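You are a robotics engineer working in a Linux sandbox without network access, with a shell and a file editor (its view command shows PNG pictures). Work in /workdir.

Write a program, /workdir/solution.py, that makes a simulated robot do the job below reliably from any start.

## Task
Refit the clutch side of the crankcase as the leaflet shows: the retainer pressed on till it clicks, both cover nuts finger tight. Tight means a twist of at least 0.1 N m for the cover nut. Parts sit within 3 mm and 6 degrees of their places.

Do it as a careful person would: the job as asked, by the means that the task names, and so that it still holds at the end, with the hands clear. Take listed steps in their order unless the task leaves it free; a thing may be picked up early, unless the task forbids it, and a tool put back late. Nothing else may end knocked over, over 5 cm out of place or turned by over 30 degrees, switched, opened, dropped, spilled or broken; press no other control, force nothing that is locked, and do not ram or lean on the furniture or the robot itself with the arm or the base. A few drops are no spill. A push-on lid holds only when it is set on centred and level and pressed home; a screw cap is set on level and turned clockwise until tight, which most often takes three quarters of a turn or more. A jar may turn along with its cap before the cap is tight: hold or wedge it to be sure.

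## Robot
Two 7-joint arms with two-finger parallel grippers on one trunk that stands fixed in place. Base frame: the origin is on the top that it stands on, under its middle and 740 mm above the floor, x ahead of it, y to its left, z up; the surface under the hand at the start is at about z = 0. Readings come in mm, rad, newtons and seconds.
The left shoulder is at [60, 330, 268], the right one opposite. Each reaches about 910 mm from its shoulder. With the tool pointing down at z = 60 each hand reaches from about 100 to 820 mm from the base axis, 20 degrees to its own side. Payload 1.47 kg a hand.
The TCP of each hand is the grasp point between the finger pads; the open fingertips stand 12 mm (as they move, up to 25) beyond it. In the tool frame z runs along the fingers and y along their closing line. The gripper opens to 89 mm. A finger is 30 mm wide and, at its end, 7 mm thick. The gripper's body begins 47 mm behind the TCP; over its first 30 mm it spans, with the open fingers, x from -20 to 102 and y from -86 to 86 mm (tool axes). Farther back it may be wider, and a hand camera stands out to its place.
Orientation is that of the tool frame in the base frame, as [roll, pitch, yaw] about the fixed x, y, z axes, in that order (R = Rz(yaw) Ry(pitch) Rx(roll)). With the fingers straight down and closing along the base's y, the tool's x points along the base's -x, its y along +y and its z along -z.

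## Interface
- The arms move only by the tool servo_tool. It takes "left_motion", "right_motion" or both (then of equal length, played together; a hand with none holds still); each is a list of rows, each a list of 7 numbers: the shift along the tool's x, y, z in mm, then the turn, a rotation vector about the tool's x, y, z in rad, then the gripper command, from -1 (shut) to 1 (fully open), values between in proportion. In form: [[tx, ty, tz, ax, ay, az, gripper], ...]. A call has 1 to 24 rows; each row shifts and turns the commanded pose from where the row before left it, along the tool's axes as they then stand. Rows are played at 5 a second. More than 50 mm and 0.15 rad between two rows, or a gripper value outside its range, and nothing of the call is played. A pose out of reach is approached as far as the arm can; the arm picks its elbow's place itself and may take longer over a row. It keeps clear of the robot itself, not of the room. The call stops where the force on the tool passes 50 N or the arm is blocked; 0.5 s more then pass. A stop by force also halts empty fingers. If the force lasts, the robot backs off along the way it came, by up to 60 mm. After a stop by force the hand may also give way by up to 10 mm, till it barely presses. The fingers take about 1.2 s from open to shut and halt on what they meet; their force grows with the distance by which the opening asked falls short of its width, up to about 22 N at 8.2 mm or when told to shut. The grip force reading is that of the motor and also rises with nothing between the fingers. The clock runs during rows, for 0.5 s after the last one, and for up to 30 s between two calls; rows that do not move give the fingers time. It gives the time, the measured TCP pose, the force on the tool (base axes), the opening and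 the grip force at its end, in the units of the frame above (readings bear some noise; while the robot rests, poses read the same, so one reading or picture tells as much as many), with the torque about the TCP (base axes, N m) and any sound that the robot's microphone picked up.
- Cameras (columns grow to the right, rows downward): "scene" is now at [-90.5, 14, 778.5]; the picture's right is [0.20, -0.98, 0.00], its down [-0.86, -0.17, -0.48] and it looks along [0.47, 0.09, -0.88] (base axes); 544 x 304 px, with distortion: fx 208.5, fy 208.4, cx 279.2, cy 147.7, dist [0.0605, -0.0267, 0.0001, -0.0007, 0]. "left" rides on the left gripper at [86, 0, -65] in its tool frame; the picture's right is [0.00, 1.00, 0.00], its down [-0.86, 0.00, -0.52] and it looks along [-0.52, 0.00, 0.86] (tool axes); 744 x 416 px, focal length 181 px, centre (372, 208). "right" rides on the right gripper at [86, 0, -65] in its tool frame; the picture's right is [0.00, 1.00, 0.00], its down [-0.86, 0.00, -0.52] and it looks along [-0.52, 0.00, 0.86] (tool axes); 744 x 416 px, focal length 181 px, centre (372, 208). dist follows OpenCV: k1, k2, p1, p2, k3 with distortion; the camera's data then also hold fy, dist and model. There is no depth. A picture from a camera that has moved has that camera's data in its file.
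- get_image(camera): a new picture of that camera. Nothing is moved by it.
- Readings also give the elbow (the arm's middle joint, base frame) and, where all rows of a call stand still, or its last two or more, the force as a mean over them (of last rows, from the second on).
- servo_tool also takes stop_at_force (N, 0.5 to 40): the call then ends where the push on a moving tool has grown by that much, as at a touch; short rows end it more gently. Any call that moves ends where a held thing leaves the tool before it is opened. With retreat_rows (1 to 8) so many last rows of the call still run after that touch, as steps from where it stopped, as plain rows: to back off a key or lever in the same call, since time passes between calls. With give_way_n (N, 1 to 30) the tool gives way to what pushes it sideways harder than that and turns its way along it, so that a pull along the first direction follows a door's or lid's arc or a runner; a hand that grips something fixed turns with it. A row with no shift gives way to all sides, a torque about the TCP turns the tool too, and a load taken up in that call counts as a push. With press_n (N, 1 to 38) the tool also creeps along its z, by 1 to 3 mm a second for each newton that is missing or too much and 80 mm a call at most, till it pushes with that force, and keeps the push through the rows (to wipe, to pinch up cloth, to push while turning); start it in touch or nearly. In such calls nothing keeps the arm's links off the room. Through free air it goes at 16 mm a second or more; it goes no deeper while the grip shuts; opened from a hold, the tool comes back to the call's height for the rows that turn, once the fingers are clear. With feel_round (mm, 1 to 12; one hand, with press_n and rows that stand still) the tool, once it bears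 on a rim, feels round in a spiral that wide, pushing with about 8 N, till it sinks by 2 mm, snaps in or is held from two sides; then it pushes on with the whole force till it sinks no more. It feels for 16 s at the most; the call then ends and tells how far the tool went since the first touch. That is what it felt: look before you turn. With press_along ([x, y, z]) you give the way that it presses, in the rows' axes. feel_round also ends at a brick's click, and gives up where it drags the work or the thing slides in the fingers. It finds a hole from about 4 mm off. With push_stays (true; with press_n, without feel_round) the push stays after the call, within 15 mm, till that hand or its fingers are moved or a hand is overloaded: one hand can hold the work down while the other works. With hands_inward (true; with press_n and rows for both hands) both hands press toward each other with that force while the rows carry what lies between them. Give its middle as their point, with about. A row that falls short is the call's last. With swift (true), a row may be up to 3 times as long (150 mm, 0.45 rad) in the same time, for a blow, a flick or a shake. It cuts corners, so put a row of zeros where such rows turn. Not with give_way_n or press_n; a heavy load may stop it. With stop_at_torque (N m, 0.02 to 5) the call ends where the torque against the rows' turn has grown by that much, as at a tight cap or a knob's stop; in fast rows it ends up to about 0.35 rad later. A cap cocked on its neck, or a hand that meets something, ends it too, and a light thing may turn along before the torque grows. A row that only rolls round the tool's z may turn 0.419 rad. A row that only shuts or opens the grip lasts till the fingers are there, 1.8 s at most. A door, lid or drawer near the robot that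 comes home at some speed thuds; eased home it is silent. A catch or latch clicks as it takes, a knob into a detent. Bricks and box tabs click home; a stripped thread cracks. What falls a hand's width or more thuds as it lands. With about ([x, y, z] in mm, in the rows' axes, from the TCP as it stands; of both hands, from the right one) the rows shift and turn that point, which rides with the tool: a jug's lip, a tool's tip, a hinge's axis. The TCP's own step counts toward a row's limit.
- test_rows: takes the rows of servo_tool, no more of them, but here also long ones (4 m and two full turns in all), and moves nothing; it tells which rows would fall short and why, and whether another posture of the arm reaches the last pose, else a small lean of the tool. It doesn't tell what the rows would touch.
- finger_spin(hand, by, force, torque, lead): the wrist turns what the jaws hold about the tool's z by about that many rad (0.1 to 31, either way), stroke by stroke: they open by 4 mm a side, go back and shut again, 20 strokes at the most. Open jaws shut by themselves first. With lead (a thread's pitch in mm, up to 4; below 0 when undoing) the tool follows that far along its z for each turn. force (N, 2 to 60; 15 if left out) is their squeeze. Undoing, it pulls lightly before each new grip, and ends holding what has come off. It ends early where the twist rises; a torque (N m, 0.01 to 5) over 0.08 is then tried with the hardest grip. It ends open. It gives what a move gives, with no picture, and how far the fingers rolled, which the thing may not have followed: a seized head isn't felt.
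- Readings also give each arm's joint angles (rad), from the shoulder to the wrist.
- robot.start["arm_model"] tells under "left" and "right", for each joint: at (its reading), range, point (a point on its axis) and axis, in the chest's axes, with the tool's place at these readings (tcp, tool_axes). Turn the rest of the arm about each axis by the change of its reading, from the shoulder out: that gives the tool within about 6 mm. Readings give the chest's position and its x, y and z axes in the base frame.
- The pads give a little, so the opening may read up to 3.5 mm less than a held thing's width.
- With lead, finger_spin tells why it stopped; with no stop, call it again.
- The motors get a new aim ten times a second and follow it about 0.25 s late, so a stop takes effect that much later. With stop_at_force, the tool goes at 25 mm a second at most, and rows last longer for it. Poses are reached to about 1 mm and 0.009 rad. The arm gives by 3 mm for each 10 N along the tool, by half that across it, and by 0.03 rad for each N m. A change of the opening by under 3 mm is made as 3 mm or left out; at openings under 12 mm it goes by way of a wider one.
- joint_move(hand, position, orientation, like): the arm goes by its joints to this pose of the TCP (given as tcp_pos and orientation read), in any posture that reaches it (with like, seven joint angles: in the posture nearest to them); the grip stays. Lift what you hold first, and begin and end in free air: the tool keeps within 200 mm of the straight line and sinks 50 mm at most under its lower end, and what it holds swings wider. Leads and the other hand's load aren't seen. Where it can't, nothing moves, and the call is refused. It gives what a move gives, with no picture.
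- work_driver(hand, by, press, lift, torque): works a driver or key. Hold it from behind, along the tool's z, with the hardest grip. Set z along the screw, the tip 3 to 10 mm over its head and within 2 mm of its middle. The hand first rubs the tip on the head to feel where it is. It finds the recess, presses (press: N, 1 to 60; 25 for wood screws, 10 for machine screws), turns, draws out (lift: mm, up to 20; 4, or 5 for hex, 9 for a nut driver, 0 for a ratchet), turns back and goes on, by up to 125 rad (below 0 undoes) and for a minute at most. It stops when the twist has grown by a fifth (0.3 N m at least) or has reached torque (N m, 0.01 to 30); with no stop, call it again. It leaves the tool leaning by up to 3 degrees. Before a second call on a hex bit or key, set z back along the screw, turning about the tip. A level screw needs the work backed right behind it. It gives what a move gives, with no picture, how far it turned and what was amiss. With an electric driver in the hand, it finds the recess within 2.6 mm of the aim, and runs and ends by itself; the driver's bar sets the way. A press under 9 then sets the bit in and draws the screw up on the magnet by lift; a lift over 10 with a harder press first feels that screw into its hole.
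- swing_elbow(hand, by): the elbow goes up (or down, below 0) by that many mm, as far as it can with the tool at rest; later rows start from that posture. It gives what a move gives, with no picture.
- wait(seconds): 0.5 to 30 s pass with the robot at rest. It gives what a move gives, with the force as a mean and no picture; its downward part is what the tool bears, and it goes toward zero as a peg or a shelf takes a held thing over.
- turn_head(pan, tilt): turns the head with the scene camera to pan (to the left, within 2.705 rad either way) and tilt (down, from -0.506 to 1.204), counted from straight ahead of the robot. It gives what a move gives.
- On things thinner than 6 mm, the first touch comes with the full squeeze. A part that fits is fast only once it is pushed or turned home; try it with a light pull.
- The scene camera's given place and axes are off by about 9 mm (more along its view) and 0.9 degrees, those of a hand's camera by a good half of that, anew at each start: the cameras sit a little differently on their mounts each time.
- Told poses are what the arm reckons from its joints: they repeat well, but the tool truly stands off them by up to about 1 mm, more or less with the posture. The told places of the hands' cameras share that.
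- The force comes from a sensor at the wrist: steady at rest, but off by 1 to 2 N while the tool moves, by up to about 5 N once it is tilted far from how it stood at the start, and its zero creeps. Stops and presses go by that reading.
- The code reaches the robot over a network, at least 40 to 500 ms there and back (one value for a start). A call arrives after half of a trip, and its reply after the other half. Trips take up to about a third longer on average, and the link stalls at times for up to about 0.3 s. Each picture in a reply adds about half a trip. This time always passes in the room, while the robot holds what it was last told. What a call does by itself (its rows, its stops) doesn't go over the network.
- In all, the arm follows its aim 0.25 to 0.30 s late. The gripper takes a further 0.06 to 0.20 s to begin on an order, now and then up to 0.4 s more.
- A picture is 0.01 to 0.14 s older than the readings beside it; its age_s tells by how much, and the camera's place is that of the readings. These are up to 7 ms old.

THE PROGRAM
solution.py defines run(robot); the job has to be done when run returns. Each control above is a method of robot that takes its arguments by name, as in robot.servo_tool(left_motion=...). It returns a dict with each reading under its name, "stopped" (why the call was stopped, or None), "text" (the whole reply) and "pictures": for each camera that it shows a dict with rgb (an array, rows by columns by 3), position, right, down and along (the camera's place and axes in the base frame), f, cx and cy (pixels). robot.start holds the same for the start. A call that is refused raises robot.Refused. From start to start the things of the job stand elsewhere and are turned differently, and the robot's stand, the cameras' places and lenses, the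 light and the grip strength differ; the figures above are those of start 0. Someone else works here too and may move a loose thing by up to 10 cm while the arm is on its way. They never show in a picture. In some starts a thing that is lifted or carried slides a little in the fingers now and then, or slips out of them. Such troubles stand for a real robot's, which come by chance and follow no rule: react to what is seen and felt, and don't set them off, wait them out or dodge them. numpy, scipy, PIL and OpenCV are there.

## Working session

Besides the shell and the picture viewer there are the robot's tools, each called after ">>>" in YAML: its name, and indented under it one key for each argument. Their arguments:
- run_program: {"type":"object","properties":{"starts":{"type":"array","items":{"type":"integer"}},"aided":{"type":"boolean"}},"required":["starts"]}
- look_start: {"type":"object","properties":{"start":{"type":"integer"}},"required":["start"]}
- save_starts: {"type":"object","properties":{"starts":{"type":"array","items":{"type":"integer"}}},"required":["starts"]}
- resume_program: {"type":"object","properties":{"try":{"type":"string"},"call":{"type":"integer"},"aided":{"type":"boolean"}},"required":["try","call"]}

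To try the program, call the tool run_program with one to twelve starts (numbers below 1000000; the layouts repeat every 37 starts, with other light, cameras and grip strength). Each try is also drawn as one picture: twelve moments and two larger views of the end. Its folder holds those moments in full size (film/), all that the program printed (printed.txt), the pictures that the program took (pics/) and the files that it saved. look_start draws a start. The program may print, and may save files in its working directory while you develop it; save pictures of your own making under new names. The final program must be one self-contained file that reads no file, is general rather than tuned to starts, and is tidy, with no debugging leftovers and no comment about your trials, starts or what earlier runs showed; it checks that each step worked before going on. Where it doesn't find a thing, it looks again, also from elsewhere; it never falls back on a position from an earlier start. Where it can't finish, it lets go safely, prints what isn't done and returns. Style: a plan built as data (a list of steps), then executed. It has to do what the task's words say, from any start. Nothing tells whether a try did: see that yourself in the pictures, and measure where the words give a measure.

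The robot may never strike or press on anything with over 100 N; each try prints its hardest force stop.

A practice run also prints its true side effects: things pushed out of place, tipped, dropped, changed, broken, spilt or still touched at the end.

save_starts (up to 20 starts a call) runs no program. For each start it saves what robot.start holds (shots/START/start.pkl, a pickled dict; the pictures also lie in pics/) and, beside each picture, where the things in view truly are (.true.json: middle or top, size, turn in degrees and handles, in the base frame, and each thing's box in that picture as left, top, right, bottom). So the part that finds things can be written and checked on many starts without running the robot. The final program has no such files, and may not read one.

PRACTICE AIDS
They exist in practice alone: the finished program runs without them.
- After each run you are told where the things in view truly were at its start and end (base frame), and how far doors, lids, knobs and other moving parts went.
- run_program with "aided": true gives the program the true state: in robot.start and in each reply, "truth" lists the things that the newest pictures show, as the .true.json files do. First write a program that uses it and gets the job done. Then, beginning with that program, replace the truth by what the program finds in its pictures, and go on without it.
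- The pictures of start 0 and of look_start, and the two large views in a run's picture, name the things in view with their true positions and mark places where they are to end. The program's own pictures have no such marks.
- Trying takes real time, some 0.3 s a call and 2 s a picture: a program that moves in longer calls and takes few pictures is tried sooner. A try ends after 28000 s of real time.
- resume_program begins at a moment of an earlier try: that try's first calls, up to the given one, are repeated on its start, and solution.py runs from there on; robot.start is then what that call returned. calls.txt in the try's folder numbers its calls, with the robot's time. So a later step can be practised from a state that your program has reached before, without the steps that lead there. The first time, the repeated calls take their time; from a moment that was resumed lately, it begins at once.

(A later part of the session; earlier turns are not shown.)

```bash
cd /workdir/dev; cat p4_hand.py p5_room.py
```

```text
from p3_vision import *
#---
# ---------------------------------------------------------------- the hands

SIDES = ("left", "right")
FULL_OPENING = 89.0
WRIST_BACK, WRIST_ASIDE = 247.0, 76.0        # from the TCP to the wrist's middle
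WRIST_NEAR, WRIST_FAR = 118.0, 643.0         # from the shoulder to the wrist's middle
UPPER_ARM, FOREARM, ELBOW_BULK = 297.0, 351.0, 130.0
FOREARM_DROOP = 0.222                        # of the forearm's axis, from the line elbow to wrist
MOST_TURN = 2.8                              # of the camera, from the arm's outer side


class Mishap(Exception):
    """Something did not go as meant; the step starts afresh."""


class Lost(Mishap):
    """A thing could not be found anywhere."""


def pointing_down(at, yaw, lean=0.0):
    """A tool pose with the camera on the side `yaw`; a lean above 0 lifts the camera."""
    return frame(at, UP * yaw) @ frame(turn=(0, -lean, 0)) @ np.diag((1.0, -1.0, -1.0, 1.0))


class Hand:
    def __init__(self, robot, name, screens):
        self.robot, self.name, start = robot, name, robot.start
        self.sense = 1 if name == "left" else -1         # the arms' joints count as mirror images
        chest = frame(start["chest position"], np.transpose(start["chest axes"]))
        self.shoulder = carry(chest, start["arm_model"][name]["point"][1])
        self.eye, self.grey, self.offset = np.eye(4), np.zeros(3), np.zeros(3)
        self.asked, self.load = FULL_OPENING, None
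        self.wall = None                     # a pose on the wall, with y pointing into it
        self.screens = screens               # by name: the shapes, with poses, that block the view
        self.note(start)
        self.first_bearing = self.state()[1]

    def note(self, reply):
        def reading(what):
            return np.array(reply[f"{self.name}_{what}"], float)

        turn = Rotation.from_euler("xyz", reading("orientation")).as_matrix()
        self.pose = frame(reading("tcp_pos") + self.offset, turn)
        self.opening, self.force = float(reading("gripper_width")), reading("wrist_force")
        self.elbow, self.joints, self.reply = reading("elbow"), reading("joint angles"), reply

    def look(self):
        """A new picture; the camera's place also tells the tool's pose most exactly."""
        shot = Shot(self, self.robot.get_image(camera=self.name)["pictures"][self.name], self.opening)
        self.offset += shot.tool[:3, 3] - self.pose[:3, 3]
        self.pose = shot.tool
        shot.screens = list(self.screens.values())
        if self.load:
            shot.screens.append((self.load.part.shape, self.pose @ self.load.held))
        return shot

    def to_arm(self, poses):
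        """Poses as the arm sees them: radius, bearing and height from the shoulder's axis,
        the camera's turn from the outer side, and the tool's lean outward and sideways."""
        out = poses[..., :3, 3] - self.shoulder
        bearing = np.arctan2(out[..., 1], out[..., 0])
        x, z = poses[..., :3, 0], poses[..., :3, 2]
        level = x[..., :2] + z[..., :2] * x[..., 2:] / (1.000001 - z[..., 2:])
        turn = wrap(np.arctan2(level[..., 1], level[..., 0]) - bearing)
        lean, way = np.arccos(np.clip(-z[..., 2], -1, 1)), np.arctan2(z[..., 1], z[..., 0]) - bearing
        return np.stack([norm(out[..., :2]), bearing, poses[..., 2, 3], turn,
                         lean * np.cos(way), lean * np.sin(way)], -1)

    def from_arm(self, state):
        radius, bearing, z, turn, outward, sideways = state
        local = frame((radius, 0, z), (sideways, -outward, 0)) @ pointing_down((0, 0, 0), turn)
        return frame((*self.shoulder[:2], 0), UP * bearing) @ local

    def wrist(self, poses):
        along = poses[..., :3, 2]
        on_axis = poses[..., :3, 3] - WRIST_BACK * along
        inward = (self.shoulder - poses[..., :3, 3]) * (1, 1, 0)
        aside = inward + (along - UP) * (inward * along).sum(-1, keepdims=True) / (along[..., 2:] - 1)
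        return on_axis + WRIST_ASIDE * aside / norm(aside)[..., None]

    def posture(self, poses):
        """With the elbow upright: its room from the wall, and the sine of the wrist's bend."""
        out = self.wrist(poses) - self.shoulder
        span, level = norm(out), norm(out[:, :2])
        rise = np.arctan2(out[:, 2], level) + np.arccos(
            np.clip((UPPER_ARM ** 2 + span ** 2 - FOREARM ** 2) / (2 * UPPER_ARM * span), -1, 1))
        ahead, forward = UPPER_ARM * np.cos(rise), out * (1, 1, 0) / level[:, None]
        slope = np.arctan2(out[:, 2] - UPPER_ARM * np.sin(rise), level - ahead) - FOREARM_DROOP
        bend = (poses[:, :3, 2] * forward).sum(1) * np.sin(slope) - poses[:, 2, 2] * np.cos(slope)
        return self.room_at(self.shoulder + forward * ahead[:, None]), bend

    def room_at(self, elbow):
        return -carry(inverse(self.wall), elbow)[..., 1] - ELBOW_BULK

    def strain(self, poses):
        """About 0 for poses that the arm takes with ease, infinite for those out of reach."""
        span, turn = norm(self.wrist(poses) - self.shoulder), np.abs(self.to_arm(poses)[..., 3])
        room, bend = self.posture(poses)
        cost = (np.maximum(190 - span, 0) / 70 + np.maximum(138 - span, 0) / 20 + np.maximum(span - 610, 0) / 50
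                + 0.5 * (turn / MOST_TURN) ** 2 + 4 * np.maximum(0.33 - bend, 0))
        fits = (span > WRIST_NEAR) & (span < WRIST_FAR) & (turn < MOST_TURN) & (room > 5) & (bend > 0.12)
        return np.where(fits, cost, np.inf)

    def state(self):
        """The present pose as the arm sees it, with the camera's turn counted as the wrist has it."""
        state, turn = self.to_arm(self.pose), self.sense * self.joints[6]
        state[3] = turn + wrap(state[3] - turn)
        return state

    def swing(self, end, tuck=None, step=30.0):
        """Poses from here to another round the shoulder, so the wrist never winds up.
        `tuck` gives a radius, and perhaps a turn of the camera, to keep on the way."""
        states = [self.state(), self.to_arm(end)]
        if tuck:
            states[1:1] = [np.array([tuck[0], state[1], max(state[2], 230), (*tuck, state[3])[1], 0, 0])
                           for state in states]
        poses = [self.pose]
        for a, b in zip(states, states[1:]):
            change = np.abs(b - a)
            length = norm(np.array([change[0], change[1] * max(a[0], b[0]), change[2]]))
            turn = abs(b[1] + b[3] - a[1] - a[3]) + norm(change[4:]) + change[1] * max(norm(a[4:]), norm(b[4:]))
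            count = int(max(length / step, turn / 0.135)) + 1
            poses += [self.from_arm(a + (b - a) * (k + 1) / count) for k in range(count)]
        return np.array(poses)

    def rows(self, poses):
        poses = [self.pose] + list(poses)
        steps = [inverse(a) @ b for a, b in zip(poses, poses[1:])]
        grip = float(np.clip(2 * self.asked / FULL_OPENING - 1, -1, 1))
        return [[*map(float, step[:3, 3]), *map(float, rotvec(step)), grip] for step in steps]

    def can_follow(self, route, *then):
        """Whether the arm can follow a route, and go on from its end to some more poses."""
        if route is None or any(ease.min() < min(ease[0], 0) for ease in self.posture(np.array([self.pose, *route, *then]))):
            log("  no route" if route is None else "  bad posture")  #dbg
            return False
        picked = np.unique(np.linspace(0, len(route) - 1, 22).round().astype(int))
        try:
            reply = self.robot.test_rows(**{self.name + "_motion": self.rows([*(route[k] for k in picked), *then])})
        except self.robot.Refused:
            return False
        if "every row is in reach" not in reply["text"]: log("  test_rows", self.to_arm([route[-1], *then][-1]), self.joints, reply["text"][:200].replace("\n", " "))  #dbg
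        return "every row is in reach" in reply["text"]

    def play(self, poses, rest=1, **options):
        """Runs through the poses and rests for some rows. Tells whether it got to the end."""
        poses = list(poses) or [self.pose]
        rows = self.rows(poses + poses[-1:] * rest)
        for first in range(0, len(rows), 24):
            self.note(self.robot.servo_tool(**{self.name + "_motion": rows[first:first + 24]}, **options))
            if self.load and not self.holds():
                raise Mishap("it slipped out of the fingers")
            if self.reply["stopped"] or "out of reach" in self.reply["text"]:
                return False
        return norm(self.pose[:3, 3] - poses[-1][:3, 3]) < 8 and np.abs(self.pose - poses[-1])[:3, :3].max() < 0.06

    def follow(self, poses, rest):
        """Plays a route; where the elbow can reach the wall, bit by bit and with an eye on it."""
        while self.room_at(self.shoulder) < UPPER_ARM:
            if self.room_at(self.elbow) < min(self.posture(self.pose[None])[0][0] - 10, 45):
                self.raise_elbow(0)
            room = self.room_at(self.elbow)
            count = max(int(room / 25), 1)
            if count >= len(poses):
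                break
            if not self.play(poses[:count], 0) or self.room_at(self.elbow) < min(room, 0):
                log("  elbow at the wall", room, self.room_at(self.elbow))  #dbg
                return False
            poses = poses[count:]
        return self.play(poses, rest)

    def holds(self):
        return self.opening > self.load.width - 5 and "left the tool" not in self.reply["text"]

    def move(self, end, step=30.0, rest=1, **options):
        return self.play(straight(self.pose, end, step), rest, **options)

    def rise(self, by, **options):
        return self.move(shifted(self.pose, UP * by), **options)

    def sink(self, end, step=1.5, force=4.0):
        """Goes gently down to a pose. Tells whether it got there without a touch."""
        return self.pose[2, 3] < end[2, 3] or self.move(end, step, stop_at_force=force)

    def set_opening(self, opening):
        self.asked = min(opening, FULL_OPENING)
        if not self.play([]):
            self.play([])

    def raise_elbow(self, slack):
        """Brings the elbow back over the arm if it has swung out to the side."""
        across = np.cross(self.wrist(self.pose) - self.shoulder, UP)
        if abs((self.elbow - self.shoulder) @ across) > slack * norm(across):
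            log("  raise elbow", self.joints, self.room_at(self.elbow))  #dbg
            self.note(self.robot.swing_elbow(hand=self.name, by=150))
            log("  raised", self.joints, self.room_at(self.elbow))  #dbg

    def wrist_flipped(self):
        return abs(self.joints[4]) > 1.9 or self.joints[5] < -0.1

    def wound_up(self):
        return abs(self.joints[2]) > 2.0 or self.wrist_flipped()

    def unwind(self, pose):
        """Goes by the joints to a pose high over the bench, in the plainest posture."""
        like = [float(-self.sense * self.to_arm(pose)[1]), -0.2, 0, 1.7, 0, 1.7, 0]
        self.note(self.robot.joint_move(hand=self.name, position=pose[:3, 3].tolist(), like=like,
                                        orientation=Rotation.from_matrix(pose[:3, :3]).as_euler("xyz").tolist()))
        log("  unwound", self.joints)  #dbg


def straight(start, end, step=30.0):
    shift, turn = end[:3, 3] - start[:3, 3], rotvec(end[:3, :3] @ start[:3, :3].T)
    count = int(max(norm(shift) / step, norm(turn) / 0.135)) + 1
    return [nudged(start, np.r_[shift, turn] * (k + 1) / count) for k in range(count)]
from p4_hand import *
#---
# ---------------------------------------------------------------- keeping clear

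CELL, CORNER, CELLS = 2.0, np.array([-400.0, -1200.0]), (800, 1200)
MARGINS = (2, 5, 10, 15, 22)                 # by which obstacles are widened, level by level
LOWEST_FLIGHT, TOO_TALL = 42.0, 400.0


def finger_points(opening):
    profile = ((0, 0), (3.5, 0), (7, 0), (7, 8), (12, 17), (12, 28), (20, 38), (0, 10), (0, 22))
    return np.array([(x, side * (opening / 2 + out), tip_reach(opening) - back)
                     for x in np.linspace(-15, 15, 9) for side in (1, -1) for out, back in profile])


def body_points(opening):
    half, tip = opening / 2, tip_reach(opening)
    links = [(x, side * (half + out), tip - back) for x in (-16, 0, 16) for side in (1, -1)
             for out, back in ((12, 46), (26, 54), (36, 62))]
    body = [(x, y, z) for xs, z in (((-20, 0, 20), -46), ((-38, 38), -76), ((-38, 38), -125))
            for x in xs for y in np.linspace(-54, 54, 7)]
    camera = [(x, y, z) for x, z in ((44, -47), (64, -47), (84, -47), (102, -47), (106, -70), (106, -95))
              for y in (-26, -9, 9, 26)]
    wrist = [(x, y, z) for x, y in polygon(48, 8) for z in (-170, -215, -260)]
    return np.array(links + body + camera + wrist)


def carry_all(poses, points):
    return points @ poses[:, :3, :3].transpose(0, 2, 1) + poses[:, None, :3, 3]


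class Room:
    """What stands where on the bench, kept as maps of height."""

    def __init__(self, things=()):
        self.things, self._maps = dict(things), {}

    def put(self, name, shape, pose):
        self.things[name], self._maps = (shape, pose), {}

    def remove(self, name):
        if self.things.pop(name, None):
            self._maps = {}

    def without(self, *names):
        return Room({name: thing for name, thing in self.things.items() if name not in names})

    def map(self, level):
        """Heights, widened by the level's margin. The arms get none: the robot keeps clear of itself."""
        if None not in self._maps:
            solids = [carry(pose, [(*corner, z) for corner in corners for z in (foot, top)])
                      for shape, pose in self.things.values() for corners, foot, top in shape.solids]
            heights = self._maps[None] = np.zeros(CELLS, np.float32)
            for points in sorted(solids, key=lambda points: points[:, 2].max()):
                hull = cv2.convexHull(np.round((points[:, 1::-1] - CORNER[::-1]) / CELL * 16).astype(np.int32))
                cv2.fillConvexPoly(heights, hull, float(points[:, 2].max()), shift=4)
        if level not in self._maps:
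            widened = cv2.dilate(self.without(*SIDES).map(None), disc(MARGINS[level] / CELL))
            self._maps[level] = np.maximum(widened, self._maps[None])
        return self._maps[level]

    def height(self, points, level=None):
        cell = np.clip(np.rint((points[..., :2] - CORNER) / CELL).astype(int), 0, np.subtract(CELLS, 1))
        return self.map(level)[cell[..., 0], cell[..., 1]]

    def gap(self, points, level):
        return (points[..., 2] - self.height(points, level)).min(-1)

    def headroom(self, hand, poses, opening, level, wide):
        """How far the hand could sink from each pose before it meets something: the fingers
        with the margin of one level, the rest of the hand and its arm with a wider one."""
        wrist = hand.wrist(poses)[:, None]
        centres = wrist + np.linspace(0, 0.6, 5)[:, None] * (hand.shoulder - wrist)
        ball = np.r_[np.c_[polygon(45, 8), np.full(8, -25)], [(0, 0, -50)]]
        arm = (centres[:, :, None] + ball).reshape(len(poses), 5 * len(ball), 3)
        bulk = np.concatenate([carry_all(poses, body_points(opening)), arm], 1)
        return np.minimum(self.gap(carry_all(poses, finger_points(opening)), level), self.gap(bulk, wide) - 2)

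    def effort(self, hand, poses, openings, least):
        """How hard it is to work at each pose: infinite with less than the least headroom."""
        efforts = hand.strain(poses)
        for some in np.array_split(np.flatnonzero(np.isfinite(efforts)), len(poses) // 400 + 1):
            tight, roomy = (np.min([self.headroom(hand, poses[some], opening, *levels) for opening in openings], 0)
                            for levels in ((0, 1), (1, 3)))
            efforts[some] += np.where(tight > least, np.clip(-roomy / 4, 0, 1.2) + np.maximum(-tight / 5, 0), np.inf)
        return efforts

    def lift_for(self, hand, poses, opening):
        """How much higher each pose has to be to be passed through at speed."""
        points = finger_points(opening)
        gap = self.headroom(hand, poses, opening, 3, 4)
        if hand.load:
            outline = carry(hand.load.held, hand.load.part.hull)
            gap = np.minimum(gap, self.gap(carry_all(poses, outline), 4))
            points = np.vstack([points, outline])
        return np.maximum(np.maximum(16 - gap, LOWEST_FLIGHT - carry_all(poses, points)[..., 2].min(1)), 0)

    def route(self, hand, end, opening=None):
        """Poses that lead up, across and down to `end`, no higher than need be."""
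        openings = {hand.opening, hand.opening if opening is None else opening}
        turn = np.copysign(1.6, hand.state()[3] + hand.to_arm(end)[3])
        for tuck in (None, (180,), (175, turn), (175, -turn)):
            poses = hand.swing(end, tuck)
            lift = np.max([self.lift_for(hand, poses, each) for each in openings], 0)
            if lift.max() < TOO_TALL:
                break
        else:
            return None
        way = np.r_[0, np.cumsum(norm(np.diff(poses[:, :2, 3], axis=0)) + 8)]
        poses[:, 2, 3] = (poses[:, 2, 3] + lift - 0.6 * np.maximum(np.abs(way - way[:, None]) - 20, 0)).max(1)
        corners = [hand.pose, *poses, end]
        return [pose for a, b in zip(corners, corners[1:]) if np.abs(a - b).max() > 1e-6
                for pose in straight(a, b, 40.0 if abs(a[2, 3] - b[2, 3]) < 30 else 30.0)] or [end]

    def travel(self, hand, end, opening=None, rest=1):
        """Goes to a pose in free air; the fingers take the new opening on the way."""
        route = self.route(hand, end, opening)
        if opening is not None:
            hand.asked = min(opening, FULL_OPENING)
        if route is None:
            raise Mishap("no way leads there")
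        if not hand.follow(route, rest):
            raise Mishap(hand.reply["stopped"] or "the arm could not get there")
        if rest:
            hand.raise_elbow(70)
        if hand.wrist_flipped():
            log("  wound", hand.joints, hand.to_arm(hand.pose))  #dbg
            raise Mishap("the wrist has flipped over")

    def regroup(self, hand, bearing):
        """Brings the arm to its plainest posture: as far as it can by rows, then by its joints."""
        pose = hand.from_arm([400, bearing, 460, 0, 0, 0])
        route = self.route(hand, pose)
        if hand.wrist_flipped() or not (hand.can_follow(route) and hand.follow(route, 1)):
            hand.rise(max(380 - hand.pose[2, 3], 0))
        if hand.pose[2, 3] > 230:
            hand.unwind(pose)


def disc(radius):
    ticks = np.arange(-int(radius), int(radius) + 1)
    return (np.hypot(ticks, ticks[:, None]) <= radius + 0.3).astype(np.uint8)
```

```bash
cd /workdir/dev; cat p7_find.py p8_bench.py
```

```text
from p6_look import *
#---
# ---------------------------------------------------------------- the parts

def ramp(value, zero, one):
    return np.clip((value - zero) / (one - zero), 0, 1)


def steel(tint):
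    return ramp(np.hypot(tint[..., 0], tint[..., 1] + 0.02), 0.18, 0.06) * ramp(tint[..., 2], -0.9, -0.5)


def white(tint):
    return steel(tint) * ramp(tint[..., 2], -0.6, -0.2)


def black(tint):
    return ramp(tint[..., 2], -0.3, -0.7) * ramp(norm(tint[..., :2]), 0.4, 0.2)


def gold(tint):
    return ramp(tint[..., 1] + 0.6 * tint[..., 0], 0.2, 0.45)


def brass(tint):
    return ramp(tint[..., 1] - tint[..., 0], 0.1, 0.4) * ramp(tint[..., 0], -0.6, -0.4) * (1 - 0.7 * wood(tint))


def orange(tint):
    return ramp(tint[..., 0], -0.3, -0.55)


def wood(tint):
    return ramp(np.hypot(tint[..., 0] + 0.18, tint[..., 1] - 0.28), 0.16, 0.07) * ramp(tint[..., 2], -0.5, -0.2)


def ring_of(radius, z, at=(0, 0)):
    return np.c_[polygon(radius, 12, at), np.full(12, z)]


@dataclass(eq=False)
class Part:
    name: str
    shape: Shape
    paint: Callable                          # how well a tint fits it, from 0 to 1
    core: np.ndarray                         # points inside its material
    blot: tuple                              # radii: it fills the first two, not the last two
    period: float                            # the turn after which it looks the same; 0 if round
    leans: tuple                             # tilts at which it can rest
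    width: float                             # between the fingers
    flanks: tuple                            # half length, foot and top of the faces to be gripped
    skirt: tuple = (0, 0)                    # radius and top of a wider foot that is not to be gripped
    closing: tuple = ()                      # the directions that the fingers may close in; all if empty
    reach: float = 9.0                       # how far its middle may be from the middle of its blot
    ends: int = 1                            # 2 if it fits either way up

    def __post_init__(self):
        self.corners = self.shape.corners()
        low, high = self.corners.min(0), self.corners.max(0)
        self.middle, self.size = (low + high) / 2, high - low
        self.small, self.oblong = self.size[0] < 30, self.period > 2
        grid = np.meshgrid(*(np.linspace(a, b, int(b - a) // 20 + 2) for a, b in zip(low, high)))
        self.hull = np.reshape(grid, (3, -1)).T

    def yaws(self):
        count = max(1, round(self.period / min(0.27, 4 / self.size[0] ** 0.8)))
        return np.arange(count) * self.period / count

    def resting(self, spot, turn):
        """The pose with this attitude that stands on the spot."""
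        pose = frame(turn=turn)
        middle = carry(pose, self.middle)
        return shifted(pose, spot - (*middle[:2], carry(pose, self.corners)[:, 2].min()))

    def righting(self, lean):
        """The tool's lean that sets the part level, when it is held at this lean to its axis."""
        return wrap(lean - 0.28, 2 * np.pi / self.ends) + 0.28

    def attitudes(self):
        upright = [frame(turn=UP * yaw) for yaw in self.yaws()]
        leaning = [frame(turn=(*axis, 0)) for lean in self.leans if lean < 3
                   for axis in polygon(lean, 8 if np.sin(lean) < 0.6 else 16)]
        flipped = [pose @ frame(turn=(np.pi, 0, 0)) for pose in upright if np.pi in self.leans]
        return upright, leaning, flipped


BEARING = Part("needle bearing", needle_bearing(), brass, ring_of(7, 13.5), (0, 8, 14, 20),
               0, (0.55, 1.05, np.pi / 2), 15.3, (0, 0, 14), ends=2)
DRUM = Part("clutch drum", clutch_drum(), steel, ring_of(22, 12), (0, 26, 36, 44),
            np.pi / 3, (0.22, 0.55, 0.95, 2.65, np.pi), 60, (0, 0, 14), reach=12)
SPROCKET = Part("rim sprocket", rim_sprocket(), black, ring_of(15.8, 5), (10, 18, 23, 30),
                np.pi / 3, (0.3, 0.58, 1.05, np.pi / 2), 35.5, (0, 0, 9), ends=2)
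RETAINER = Part("retainer", retainer(), gold, np.r_[ring_of(5, 6), ring_of(10, 0.6)], (0, 10, 17, 24),
                0, (0.35, 0.65, 1.2, 2.1, 2.7, np.pi), 16, (0, 1.2, 10), (12.5, 1.2))
PLATE = Part("side plate", side_plate(), white, np.r_[ring_of(13, 1, (-22, 0)), ring_of(13, 1, (22, 0))],
             (0, 22, 54, 62), 2 * np.pi, (0.2, 0.42, 0.7), 50.5, (12, 0, 2), closing=(np.pi / 2,), reach=24)
COVER = Part("cover", sprocket_cover(), orange, np.r_[ring_of(33, 20), ring_of(14, 20, (90, 0))],
             (0, 30, 120, 124), 2 * np.pi, (0.12, 0.26, 0.45), 50.5, (0, 23, 34), (60, 23), (-0.5, -0.25, 0, 0.25, 0.5), 72)
NUT = Part("cover nut", cover_nut(), steel, ring_of(5.3, 11), (0, 8, 14, 20),
           np.pi / 3, (0.35, 0.7, 1.2, 1.7, 2.5, np.pi), 13, (3, 1.2, 12), (8.5, 1.2), tuple(np.arange(3) * np.pi / 3))
PARTS = (COVER, PLATE, DRUM, SPROCKET, RETAINER, BEARING, NUT)       # the plainest to see first


def likeness(part, pose, shots):
    """How well the edges and the colour in the pictures fit the part at this pose."""
    core = carry(pose, part.core)
    paint = [fit for shot in shots for fit in part.paint(shot.tints(core))[shot.open_to(core, part.shape)]]
    return agreement(part.shape, pose, shots)[0] * min(0.3 + sum(paint) / (len(paint) + 1), 1)


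def spun(part, pose, shots):
    """The pose turned about the part's own axis to where it agrees best."""
    poses = [pose @ frame(turn=UP * yaw) for yaw in part.yaws()]
    return pose if part.oblong else best_match(part.shape, poses, shots, [(0, 0, 0)], 0.6)[0][1]


def oddness(part, pose, ground):
    """What speaks against a pose: that it sinks into the ground, leans or is upside down."""
    lowest, tilt = carry(pose, part.corners)[:, 2].min(), tilt_of(pose)
    under = ground.height(carry(pose, part.core))
    sunk = max(np.median(under) - 8 * np.sin(tilt) ** 0.5, under.min()) - lowest - 2
    return 0.03 * max(sunk, 0) + 0.04 * (tilt > 0.01) + 0.07 * (tilt > 2.4)


def places_near(part, spot, ground, reach, step):
    """Where the part's lowest point may be, on the ground or as high as the spot suggests;
    and one of these places that is near the spot and in the open."""
    foot = np.r_[spot[:2], max(spot[2] - part.middle[2], 0)]
    places = foot * (1, 1, 0) + square_of_shifts(reach, step)
    under = ground.height(places[:, None] + np.r_[ring_of(part.size[1] / 2, 0), [(0, 0, 0)]])
    levels = np.arange(max(foot[2] // 3 - 5, 0), foot[2] // 3 + 7)[:, None, None] * 3
    borne = (np.abs(levels - under - 5) < 7).any(-1) | (np.abs(levels - foot[2]) < 7)[..., 0]
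    places, buried = (places + levels * UP)[borne], np.maximum(under - levels, 0).mean(-1)[borne]
    return places, places[np.argmin(norm(places - foot) + 3 * buried)]


def match_part(part, spot, shots, ground, reach):
    """Likeness and pose of the part as it best fits the pictures within reach of the spot."""
    step = max(1.5, reach / 6)
    places, start = places_near(part, spot, ground, reach, step)

    def matches(turns, keep):
        poses = [part.resting(start, turn[:3, :3]) for turn in turns]
        for _, pose in best_match(part.shape, poses, shots, places - start, 0.4 * step, keep):
            tilt = 0.2 if abs(pose[2, 2]) < 0.999 else 0
            pose = refine(part.shape, pose, shots, (5, 5, 4, tilt, tilt, 0.2), (1.5 + 0.5 * step, 2))
            tilt = max(tilt, 0.05 * part.oblong)
            pose = refine(part.shape, spun(part, pose, shots), shots, (3, 3, 3, tilt, tilt, 0.2), (2, 1.5, 1.5))
            yield likeness(part, pose, shots) - oddness(part, pose, ground), pose

    upright, leaning, flipped = part.attitudes()
    found = list(matches(upright, 2))
    if part.oblong:
        yaws = [heading(pose[:, 0]) + turn for _, pose in found for turn in (0, np.pi)]
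        leaning = [frame(turn=UP * yaw) @ lean for yaw in yaws for lean in leaning]
    return max([*found, *matches(leaning, 5), *matches(flipped, 1)], key=lambda match: match[0])


# ---------------------------------------------------------------- the bench from above

def ring_mean(image, inner, outer):
    ticks = np.arange(-(outer // 2), outer // 2 + 1) * CELL
    radius = np.hypot(ticks, ticks[:, None])
    inside = ((inner <= radius) & (radius <= outer)).astype(np.float32)
    return cv2.filter2D(image.astype(np.float32), -1, inside / inside.sum())


class TopView:
    """Pictures fused into one view from above, each spot taken from the nearest ones."""

    def __init__(self, case, ground, green, shots):
        grid = np.meshgrid(np.arange(-620, 660, CELL), np.arange(-400, 400, CELL), [0.0], indexing="ij")
        self.points, self.shots = carry(case, np.concatenate(grid, -1)), shots
        self.points[..., 2] = ground.height(self.points)
        points = self.points + 9 * UP
        coarse, total, weights = points[2::4, 2::4], np.zeros(points.shape), np.full(points.shape[:2], 1e-9)
        for shot in shots:
            free = shot.open_to(coarse.reshape(-1, 3)).reshape(coarse.shape[:2])
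            weight = ndimage.binary_erosion(free) * (250 / norm(coarse - shot.camera[:3, 3])) ** 8
            weight = cv2.resize(weight.astype(np.float32), points.shape[1::-1])
            total += shot.tints(points) * weight[..., None]
            weights += weight
        self.seen = weights > 1e-4
        self.tint = np.where(self.seen[..., None], total / weights[..., None], green).astype(np.float32)
        self.green = self.seen & (norm(self.tint[..., :2] - green[:2]) < 0.06)
        levels = np.clip(self.tint * (250, 250, 90) + 128, 0, 255).astype(np.uint8)
        self.odd = ramp(norm(levels.astype(np.float32) - cv2.medianBlur(levels, 21)), 6, 50)
        bare, mat = np.argwhere(ndimage.binary_opening(self.green, np.ones((5, 5)))), 0 * levels[..., 0]
        if len(bare):
            cv2.fillConvexPoly(mat, cv2.convexHull(bare[:, ::-1]), 1)
        self.on_bench = ndimage.binary_erosion(mat, iterations=3)

    def boards(self):
        """The outlines of the wooden boards."""
        wooden = ndimage.binary_opening((wood(self.tint) > 0.5) & self.on_bench, np.ones((3, 3)))
        labels, count = ndimage.label(ndimage.binary_closing(wooden, np.ones((3, 3))))
        patches = [self.points[labels == k + 1][:, :2] for k in range(count)]
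        return [cv2.boxPoints(cv2.minAreaRect(patch.astype(np.float32))) for patch in patches if len(patch) > 500]

    def spots(self, part, taken, ground):
        """Where the colours suggest that the part lies, the likeliest first."""
        paint = part.paint(self.tint) * (self.odd if part.small else 1)
        merit = ring_mean(paint, *part.blot[:2]) - ring_mean(paint, *part.blot[2:])
        floor = ground.height(self.points, 0)
        merit *= self.on_bench & self.seen & (taken.height(self.points, 0) < floor + 4)
        merit *= np.where(floor > 12, 0.4, 1)
        peaks = (merit == ndimage.maximum_filter(merit, part.blot[1] + 3)) & (merit > 0.08)
        return sorted(zip(merit[peaks], self.points[peaks]), key=lambda spot: -spot[0])

    def match(self, part, spot, ground, reach):
        shots = [shot for shot in self.shots if shot.open_to(spot[None] + 10 * UP)[0]]
        shots = sorted(shots, key=lambda shot: norm(shot.camera[:3, 3] - spot))[:3]
        return match_part(part, spot, shots, ground, reach)

    def sightings(self, part, spots, ground):
        """Poses at which the part may lie near these spots, the likeliest first."""
        found = []
        for merit, spot in spots:
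            score, pose = self.match(part, spot, ground, part.reach)
            found.append((merit ** 2 * score, pose))
        return [pose for rank, pose in sorted(found, key=lambda match: -match[0]) if rank > 0.002]

    def comb(self, part, around, radius, ground):
        """The best match in each tile that is not bare bench, from a spot outward."""
        reach = max(part.reach, 12)
        cells = int(2 * reach / CELL)
        cluttered = ndimage.uniform_filter(np.float32(self.on_bench & self.seen & ~self.green), cells) > 0.08
        spots = self.points[::cells, ::cells][cluttered[::cells, ::cells]]
        away = norm((spots - around)[:, :2])
        for spot in spots[np.argsort(away)[:(away < radius).sum()]]:
            heights = ground.height(spot + square_of_shifts(reach, 3))
            while len(heights) > 8:
                level = heights.min()
                heights = heights[heights > level + 20]
                yield self.match(part, np.r_[spot[:2], level + 5 + part.middle[2]], ground, reach)
from p7_find import *
#---
# ---------------------------------------------------------------- the work place

POLE = Shape(1).rod(32, 0, 900, flanks=False).rod(55, 0, 60, flanks=False)
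ARM_FOOT = Shape(1).rod(68, 0, 30, flanks=False).rod(60, 30, 190, flanks=False)
IDLE_ARM = Shape(1).rod(68, 0, 30, flanks=False).rod(60, 30, 900, flanks=False)
WALL = Shape(1).block(rectangle(-1500, 1500, -15, 300), 0, 2000)
SURVEY = (-350, -240, -120, 10, 140, 270, 400)       # along the crankcase's x
SURE = 0.34                                          # the likeness of a part that is really there


class Bench:
    """What is known of the work place, and the looking that keeps it up to date."""

    def __init__(self, robot):
        self.screens = {}
        self.hands = [Hand(robot, name, self.screens) for name in SIDES]
        self.worker = self.helper = None     # the hand nearer to the crankcase, and the other one
        self.hand = None                     # the one of the two that is not parked
        self.case = self.green = self.view = None
        self.room = Room()                   # all that the hand has to keep clear of
        self.ground = Room()                 # all that a part can lie on
        self.loose = {}                      # by step: the pose of the part that waits for it
        self.room.put("pole", POLE, np.eye(4))

    def fix(self, name, bulk, pose, screen=None):
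        self.room.put(name, bulk, pose)
        self.ground.put(name, bulk, pose)
        if screen:
            self.screens[name] = screen, pose

    def lay(self, step, pose):
        """Notes where the step's part lies loose; None if it is in the hand or lost."""
        self.room.remove(step)
        self.ground.remove(step)
        self.screens.pop(step, None)
        self.loose.pop(step, None)
        if pose is not None:
            self.loose[step] = pose
            self.room.put(step, step.part.shape, pose)

    def find_case(self, robot):
        """Finds the crankcase, and picks the hand that is nearer to it."""
        shots = [Shot(hand, robot.start["pictures"][hand.name], hand.opening) for hand in self.hands]
        for turn in (1.2, -1.2, 0, None):
            score, self.case = max(map(find_crankcase, shots), key=lambda match: match[0])
            if score > 0.4:
                break
            if turn is None:
                raise Mishap("the crankcase is not in sight")
            for hand in self.hands:
                hand.play(hand.swing(hand.from_arm([380, hand.state()[1], 460, turn, 0, 0])), 2)
            shots = [hand.look() for hand in self.hands]
        self.worker, self.helper = sorted(self.hands, key=lambda hand: norm(hand.shoulder - self.case[:3, 3]))
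        self.hand, (_, bearing, _, turn, _, _) = self.worker, self.helper.state()
        self.helper.play(self.helper.swing(self.helper.from_arm([230, bearing, 620, turn, 0, 0]), step=44))
        self.worker.wall = self.helper.wall = find_wall(self.case, shots)
        self.room.put("wall", WALL, self.worker.wall)
        self.room.put("case", crankcase_bulk(), self.case)
        return [shot for shot in shots if shot.hand is self.worker]

    def work_with(self, hand, spot=None):
        """Parks the other arm if that one was at work: stretched upward, with its narrow side to the spot."""
        idle = self.hand
        if idle is not hand:
            bearing = idle.first_bearing if spot is None else heading(spot - idle.shoulder)
            self.room.travel(idle, idle.from_arm([230, bearing, 620, 0, 0, 0]))
        self.hand = hand
        for each in self.hands:
            self.room.put(each.name, ARM_FOOT if each is hand else IDLE_ARM, frame(each.shoulder * (1, 1, 0)))

    def measure_case(self):
        """Pictures of the crankcase from three sides, which give its pose and the camera's."""
        hand, middle = self.hand, carry(self.case, (50, 0, 0))
        for height, spread in ((230, 1.9), (250, 1.5)):
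            shots = []
            for turn in np.array([spread, 0, -spread]) * (np.sign(hand.state()[3]) or 1):
                yaw = heading(middle - hand.shoulder) + turn
                pose = camera_at(middle + (50 * np.cos(yaw), 50 * np.sin(yaw), height), yaw, 0)
                if not shots:
                    self.room.travel(hand, frame((*pose[:2, 3], 350), pose[:3, :3]), rest=0)
                self.room.travel(hand, pose, rest=2)
                shots.append(hand.look())
            case = calibrate(hand, self.case, shots)
            log("cal", [agreement(CASE, case, [shot])[0] for shot in shots])  #dbg
            if min(agreement(CASE, case, [shot])[0] for shot in shots) > 0.45:
                self.case = case
                return shots
            hand.eye = np.eye(4)
        raise Mishap("the crankcase could not be measured")

    def get_to_know(self, robot, steps):
        """Finds the fixed things, and a likely place for each step's part."""
        first = self.find_case(robot)
        hand, shots = self.hand, self.measure_case()
        hand.grey = grey_tint(self.case, shots)
        self.green = bench_tint(self.case, shots)
        self.fix("case", crankcase_bulk(), self.case, CASE)
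        leaflet = find_leaflet(self.case, shots + first)[1]
        self.room.put("leaflet", leaflet_bulk(), leaflet)
        self.screens.update(leaflet=(PAGE_EDGES, leaflet @ ON_STAND), pole=(POLE, np.eye(4)))
        self.screens.update({each.name: (ARM_FOOT, frame(each.shoulder * (1, 1, 0))) for each in self.hands})
        self.work_with(hand)
        for shot in shots:
            shot.screens = list(self.screens.values())
        self.view = self.survey(1, shots)
        for k, outline in enumerate(self.view.boards()):
            self.fix(("board", k), Shape(1).block(outline, 0, 10), np.eye(4))
        for part in PARTS:
            waiting = [step for step in steps if step.part is part]
            most = 7 if part is NUT else 1 if part.oblong else 3
            for step, pose in zip(waiting, self.sightings(self.view, part, self.room, most)):
                self.lay(step, pose)
                log("seen", step.name, self.say(pose))  #dbg

    def say(self, pose):  #dbg
        pose = inverse(self.case) @ pose  #dbg
        return "%s tilt %.1f yaw %.1f" % (pose[:3, 3].round(1), np.degrees(tilt_of(pose)), np.degrees(heading(pose[:3, 0])))  #dbg
  #dbg
    def survey(self, side, shots=()):
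        spots = [carry(self.case, (x, 110 * side * (-1) ** k, 0)) for k, x in enumerate(SURVEY)]
        return self.look_over(spots, 270, shots)

    def look_over(self, spots, height, shots=()):
        shots = list(shots) + [overview(self.hand, self.room, spot, height) for spot in spots]
        return TopView(self.case, self.ground, self.green, [shot for shot in shots if shot])

    def sightings(self, view, part, taken, most):
        spots = [spot for spot in view.spots(part, taken, self.ground) if not self.is_fixture(part, spot[1])]
        return [pose for pose in view.sightings(part, spots[:most], self.ground)
                if not self.is_fixture(part, carry(pose, part.middle))]

    def leads(self, part, last):
        """Places to look for a part at: where it last was, near there, then anywhere."""
        def sighted(view, most):
            taken = self.room.without(*[step for step in self.loose if step.part.small])
            return [carry(pose, part.middle) for pose in self.sightings(view, part, taken, 2 * most)[:most]]

        def combed(view, around, radius):
            support = Room({name: thing for name, thing in self.room.things.items()
                            if name in self.ground.things or name in self.loose and not name.part.small})
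            weak = []
            for score, pose in view.comb(part, around, radius, support) if part is not COVER else ():
                middle = carry(pose, part.middle)
                if score > 0.15: log("  comb", round(score, 2), self.say(pose))  #dbg
                if score > SURE and not self.is_fixture(part, middle):
                    yield middle
                elif score > 0.15 and not self.is_fixture(part, middle):
                    weak.append((score, middle))
            yield from (middle for _, middle in sorted(weak, key=lambda match: -match[0])[:2])

        most = 4 if part.small else 2
        if last is not None:
            spot = carry(last, part.middle)
            yield spot
            view = self.look_over(np.c_[polygon(75, 3, spot[:2]), np.zeros(3)], 170 + 0.4 * spot[2])
            yield from sighted(view, most // 2)
            yield from combed(view, spot, 100)
            yield from sighted(view, most)
        yield from sighted(self.view, most)
        self.view = self.survey(-1)
        yield from sighted(self.view, 2 * most)
        view = self.look_over(carry(self.case, np.c_[BASE_PLATE * (0.8, 1.3), np.zeros(4)]), 190)
        yield from combed(view, carry(self.case, (45, 0, 0)), 170)
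        self.view = self.survey(1)
        yield from sighted(self.view, 2 * most)

    def is_fixture(self, part, spot):
        """Whether what looks like a small part is a bolt, a fitted nut or a piece of an arm's foot."""
        heads = [pose[:3, 3] for shape, pose in self.ground.things.values() if shape is NUT.shape]
        heads += list(carry(self.case, np.c_[BOLTS, np.zeros(4)]))
        places = [(head, 9) for head in heads] + [(hand.shoulder, 95) for hand in self.hands]
        return part.small and any(norm((spot - place)[:2]) < radius for place, radius in places)

    def is_bare_pad(self, part, pose, shots):
        """Whether what looks like the side plate is the pad itself, whose slot the plate would hide."""
        on_pad = part is PLATE and norm(pose[:3, 3] - carry(self.case, (90, 0, 72))) < 28
        return on_pad and agreement(PAD_SLOT, self.case, shots, square_of_shifts(1, 0.5)).max() > 0.35

    def inspect(self, part, spot):
        """The part's pose and the close pictures that show it, or None if it is not at the spot."""
        shots, reach, sure = [], max(9, part.reach / 3), SURE + 0.1 * part.oblong
        score, pose = 0, None
        while len(shots) < 2 and (shot := close_up(self.hand, self.room, spot, shots, 165 if part is COVER else 115)):
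            shots.append(shot)
            score, pose = match_part(part, spot, shots, self.ground, reach)
            log("  inspect", part.name, round(score, 2), round(likeness(part, pose, [shot]), 2), self.say(pose))  #dbg
            if score < 0.55 * sure or likeness(part, pose, [shot]) < 0.4 * score:
                return None
        if score < sure or self.is_bare_pad(part, pose, shots):
            return None
        spot = carry(pose, part.middle)
        rivals = [other for other in PARTS if other is not part and other.small and part.small]
        if any(match_part(other, spot, shots, self.ground, 4.5)[0] > score for other in rivals):
            log("  rival")  #dbg
            return None
        return None if self.is_fixture(part, spot) else (pose, shots)

    def locate(self, step):
        """The pose of a part for the step, with the close pictures that show it."""
        part, last, empty = step.part, self.loose.get(step), []
        self.lay(step, None)
        for spot in self.leads(part, last):
            if sum(norm(spot - tried) < 8 for tried in empty) > 1:
                continue
            self.lay(step, part.resting(spot - UP * part.middle[2], np.eye(3) if last is None else last[:3, :3]))
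            found = self.inspect(part, spot)
            self.lay(step, None)
            if found:
                for other, pose in list(self.loose.items()):
                    if other.part.small and norm(carry(pose, other.part.middle) - carry(found[0], part.middle)) < 10:
                        self.lay(other, last if other.part is part else None)
                self.lay(step, found[0])
                return found
            empty.append(spot)
        self.lay(step, last)
        raise Lost(f"the {part.name} is nowhere to be seen")
```

```bash
cd /workdir/dev; cat build.py probe.py sm.sh; cat ../tmp/pr2.py; cat p6_look.py
```

```text
"""python build.py [final] [drop=name,name]: concatenates the parts into ../solution.py"""
import sys,re,glob
final='final' in sys.argv
files=sorted(glob.glob('/workdir/dev/p[0-9]*_*.py'),key=lambda f:int(re.search(r'/p(\d+)_',f).group(1)))
parts=[]
for f in files:
    s=open(f).read()
    if '#---\n' in s: s=s.split('#---\n',1)[1]
    parts.append(s.strip('\n')+'\n')
s='\n\n'.join(parts)
if final:
    s=''.join(l for l in s.splitlines(True) if '#dbg' not in l)
    assert 'log(' not in re.sub(r'np\.log\(','',s)
else:
    s+='''

import pickle
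np.set_printoptions(precision=2,suppress=True,linewidth=200)
cv2.setNumThreads(1)
TAG=['']
def log(*a):
    if a[0]=='STEP': TAG[0]=a[1]
    print(*a,file=_dbg,flush=True)
_dbg=open('debug.txt','w');_print=print
def print(*a,**k):
    _print(*a,**k)
    if 'file' not in k: _print('!!',*a,file=_dbg,flush=True)
_f=open('log.stream','wb');_look=Hand.look
def _logged(h):
    s=_look(h)
    pickle.dump(dict(tag=TAG[0],hand=h.name,told=s.told,rgb=s.rgb.astype(np.uint8),eye=h.eye.copy(),opening=h.opening,time=h.reply['time'],held=h.load and h.load.held,grey=h.grey),_f);_f.flush()
    return s
Hand.look=_logged
'''
    for a in sys.argv:
        if a.startswith('drop='):
            s+='''
# practice only: lets a part go on its way to the seat, once, to exercise the recovery
DROP=%r;_rng=np.random.default_rng();_done=set();_line_up=Fitter.line_up
def _dropping(f,step):
    if step in _done or not any(d in step.part.name for d in DROP): return _line_up(f,step)
    _done.add(step);hand=f.hand;travel=f.room.travel
    def cut(hand,end,opening=None,rest=1):
        route=f.room.route(hand,end);n=len(route)
        k=int(_rng.integers(max(n-6,1),n+1) if _rng.random()<0.5 else _rng.integers(1,n+1))
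        rows=hand.rows(route[:k]+route[k-1:k]*2)
        for r in rows[-4:]: r[6]=min(2*(hand.opening+9)/89-1,1)
        for i in range(0,len(rows),24): hand.note(hand.robot.servo_tool(**{hand.name+'_motion':rows[i:i+24]}))
        log('  DROP',k,n,f.bench.say(hand.pose@hand.load.held),round(hand.reply['time']))
        load,hand.load=hand.load,None;hand.rise(25);hand.set_opening(0);hand.load=load
        raise Mishap('TEST DROP')
    f.room.travel=cut
    try: return _line_up(f,step)
    finally: f.room.travel=travel
Fitter.line_up=_dropping
'''%(a[5:].split(','),)
out=[a for a in sys.argv[1:] if a.endswith('.py')]
open(out[0] if out else '/workdir/solution.py','w').write(s)
compile(s,'solution.py','exec');print(len(s.splitlines()),'lines')
"""probe.py file: solution.py = p1..p5 + the file's run()"""
import sys,subprocess
subprocess.run(['python','build.py','/workdir/tmp/base.py'],cwd='/workdir/dev')
open('/workdir/solution.py','w').write(open('/workdir/tmp/base.py').read()+'\n'+open(sys.argv[1]).read())
#!/bin/bash
# short summary of a batch: sm.sh 020
cd /workdir/runs; for d in $1_*; do s=${d#*start}; echo "== $d L$((s%37)) $(grep END $d/debug.txt) :: $(grep '^!!' $d/debug.txt | cut -c4-110 | tr '\n' '|')"; done
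def setup(robot):
    robot.start.setdefault("arm_model", {"left": {"point": [0, [60, 330, 0]]}, "right": {"point": [0, [60, -330, 0]]}})
    b = Bench(robot); h = b.hand = b.worker = b.hands[0]; b.helper = b.hands[1]
    b.case = frame((253.5, 305.2, 0), UP * np.radians(-89.85))
    h.wall = b.helper.wall = b.case @ frame((0, 500, 0)); b.room.put("wall", WALL, h.wall)
    b.fix("case", crankcase_bulk(), b.case, CASE)
    b.room.put("leaflet", leaflet_bulk(), frame((483.6, 355.5, 0), UP * -1.31))
    for st in PLAN[:3]: b.fix(st, st.part.shape, b.case @ frame(st.seat))
    b.work_with(h)
    return b, Fitter(robot, b)

def run(robot):
    b, f = setup(robot); h = b.hand
    b.room.travel(h, h.from_arm([250, -0.5, 200, 0, 0, 0]), 0)
    free = b.room.without("left")
    tools, costs = touches()
    for x in (-12, 0):
        t = shifted(tools, carry(b.case, (x, -77, 9)))
        e = free.effort(h, t, [0], 0); e2 = b.room.effort(h, t, [0], 0)
        print("x", x, np.isfinite(e).sum(), np.isfinite(e2).sum())
        full = f.room; f.room = free
        for k in unlike(t, e + 0 * costs, 110):
            end = shifted(t[k], b.case[:3, :3] @ (60, 0, 0))
            if f.can_reach(t[k], 30, 0, then=[end]):
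                print("  ok", h.to_arm(t[k]), b.say(t[k]), e[k].round(1), e2[k].round(1))
        f.room = full
from p5_room import *
#---
# ---------------------------------------------------------------- where to look from

def camera_at(place, yaw, lean):
    tool = pointing_down((0, 0, 0), yaw, lean)
    return shifted(tool, place - (tool @ MOUNT)[:3, 3])


def look_from(hand, room, poses, costs):
    """A picture from the cheapest of the poses to which the arm can follow the route."""
    opening = None if hand.load else FULL_OPENING
    for k in np.argsort(costs)[:12]:
        if np.isfinite(costs[k]) and hand.can_follow(room.route(hand, poses[k], opening)):
            room.travel(hand, poses[k], opening, rest=2)
            return hand.look()
    return None


def overview(hand, room, spot, height):
    """A picture from high over a spot, or from as near to that as the arm comes."""
    out = (spot - hand.shoulder) * (1, 1, 0)
    choices = np.array([(by, lean) for by in np.arange(-240, 321, 40) for lean in (0.3, 0, -0.25)])
    poses = np.array([camera_at(spot + by * out / norm(out) + UP * height, heading(out), lean) for by, lean in choices])
    poses[:, 2, 3] += room.lift_for(hand, poses, FULL_OPENING)
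    costs = np.abs(choices[:, 0]) / 120 - choices[:, 1] + 2 * hand.strain(poses)
    return look_from(hand, room, poses, np.where(hand.to_arm(poses)[:, 0] > 130, costs, np.inf))


def close_up(hand, room, target, earlier=(), height=115.0):
    """A near picture of a point, from another side than the earlier ones."""
    bearing = heading(target - hand.shoulder)
    poses = np.array([camera_at(target + (back * np.cos(yaw), back * np.sin(yaw), height), yaw, lean)
                      for yaw in bearing + np.radians(np.arange(-140, 141, 20))
                      for lean in (0, 0.3, 0.6, -0.3) for back in (-50, -15, 30, 75, 120, 170)])
    opening = hand.opening if hand.load else FULL_OPENING
    poses[:, 2, 3] += room.lift_for(hand, poses, opening)
    cameras = poses @ MOUNT
    rays = target - cameras[:, :3, 3]
    below = np.arctan2((rays * cameras[:, :3, 1]).sum(1), (rays * cameras[:, :3, 2]).sum(1))
    sight = target - np.linspace(0.1, 1, 40)[:, None] * rays[:, None]
    cost = (norm(rays) / 60 + hand.strain(poses) + 3 * (room.gap(sight, 1) < 0)
            + norm(poses[:, :3, 3] - hand.pose[:3, 3]) / 900 + norm(poses[:, :3, 0] - hand.pose[:3, 0]) / 8)
    cost[(below < -0.62) | (below > (0.0 if hand.load else 0.45))] = np.inf
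    for shot in earlier:
        seen = target - shot.camera[:3, 3]
        cost += 7 * np.maximum(0.7 - norm(rays / norm(rays)[:, None] - seen / norm(seen)), 0)
    return look_from(hand, room, poses, cost)
```

```bash
cd /workdir/dev; cp -r /workdir/dev /workdir/tmp/dev_backup5; python build.py
```

```text
2064 lines
```

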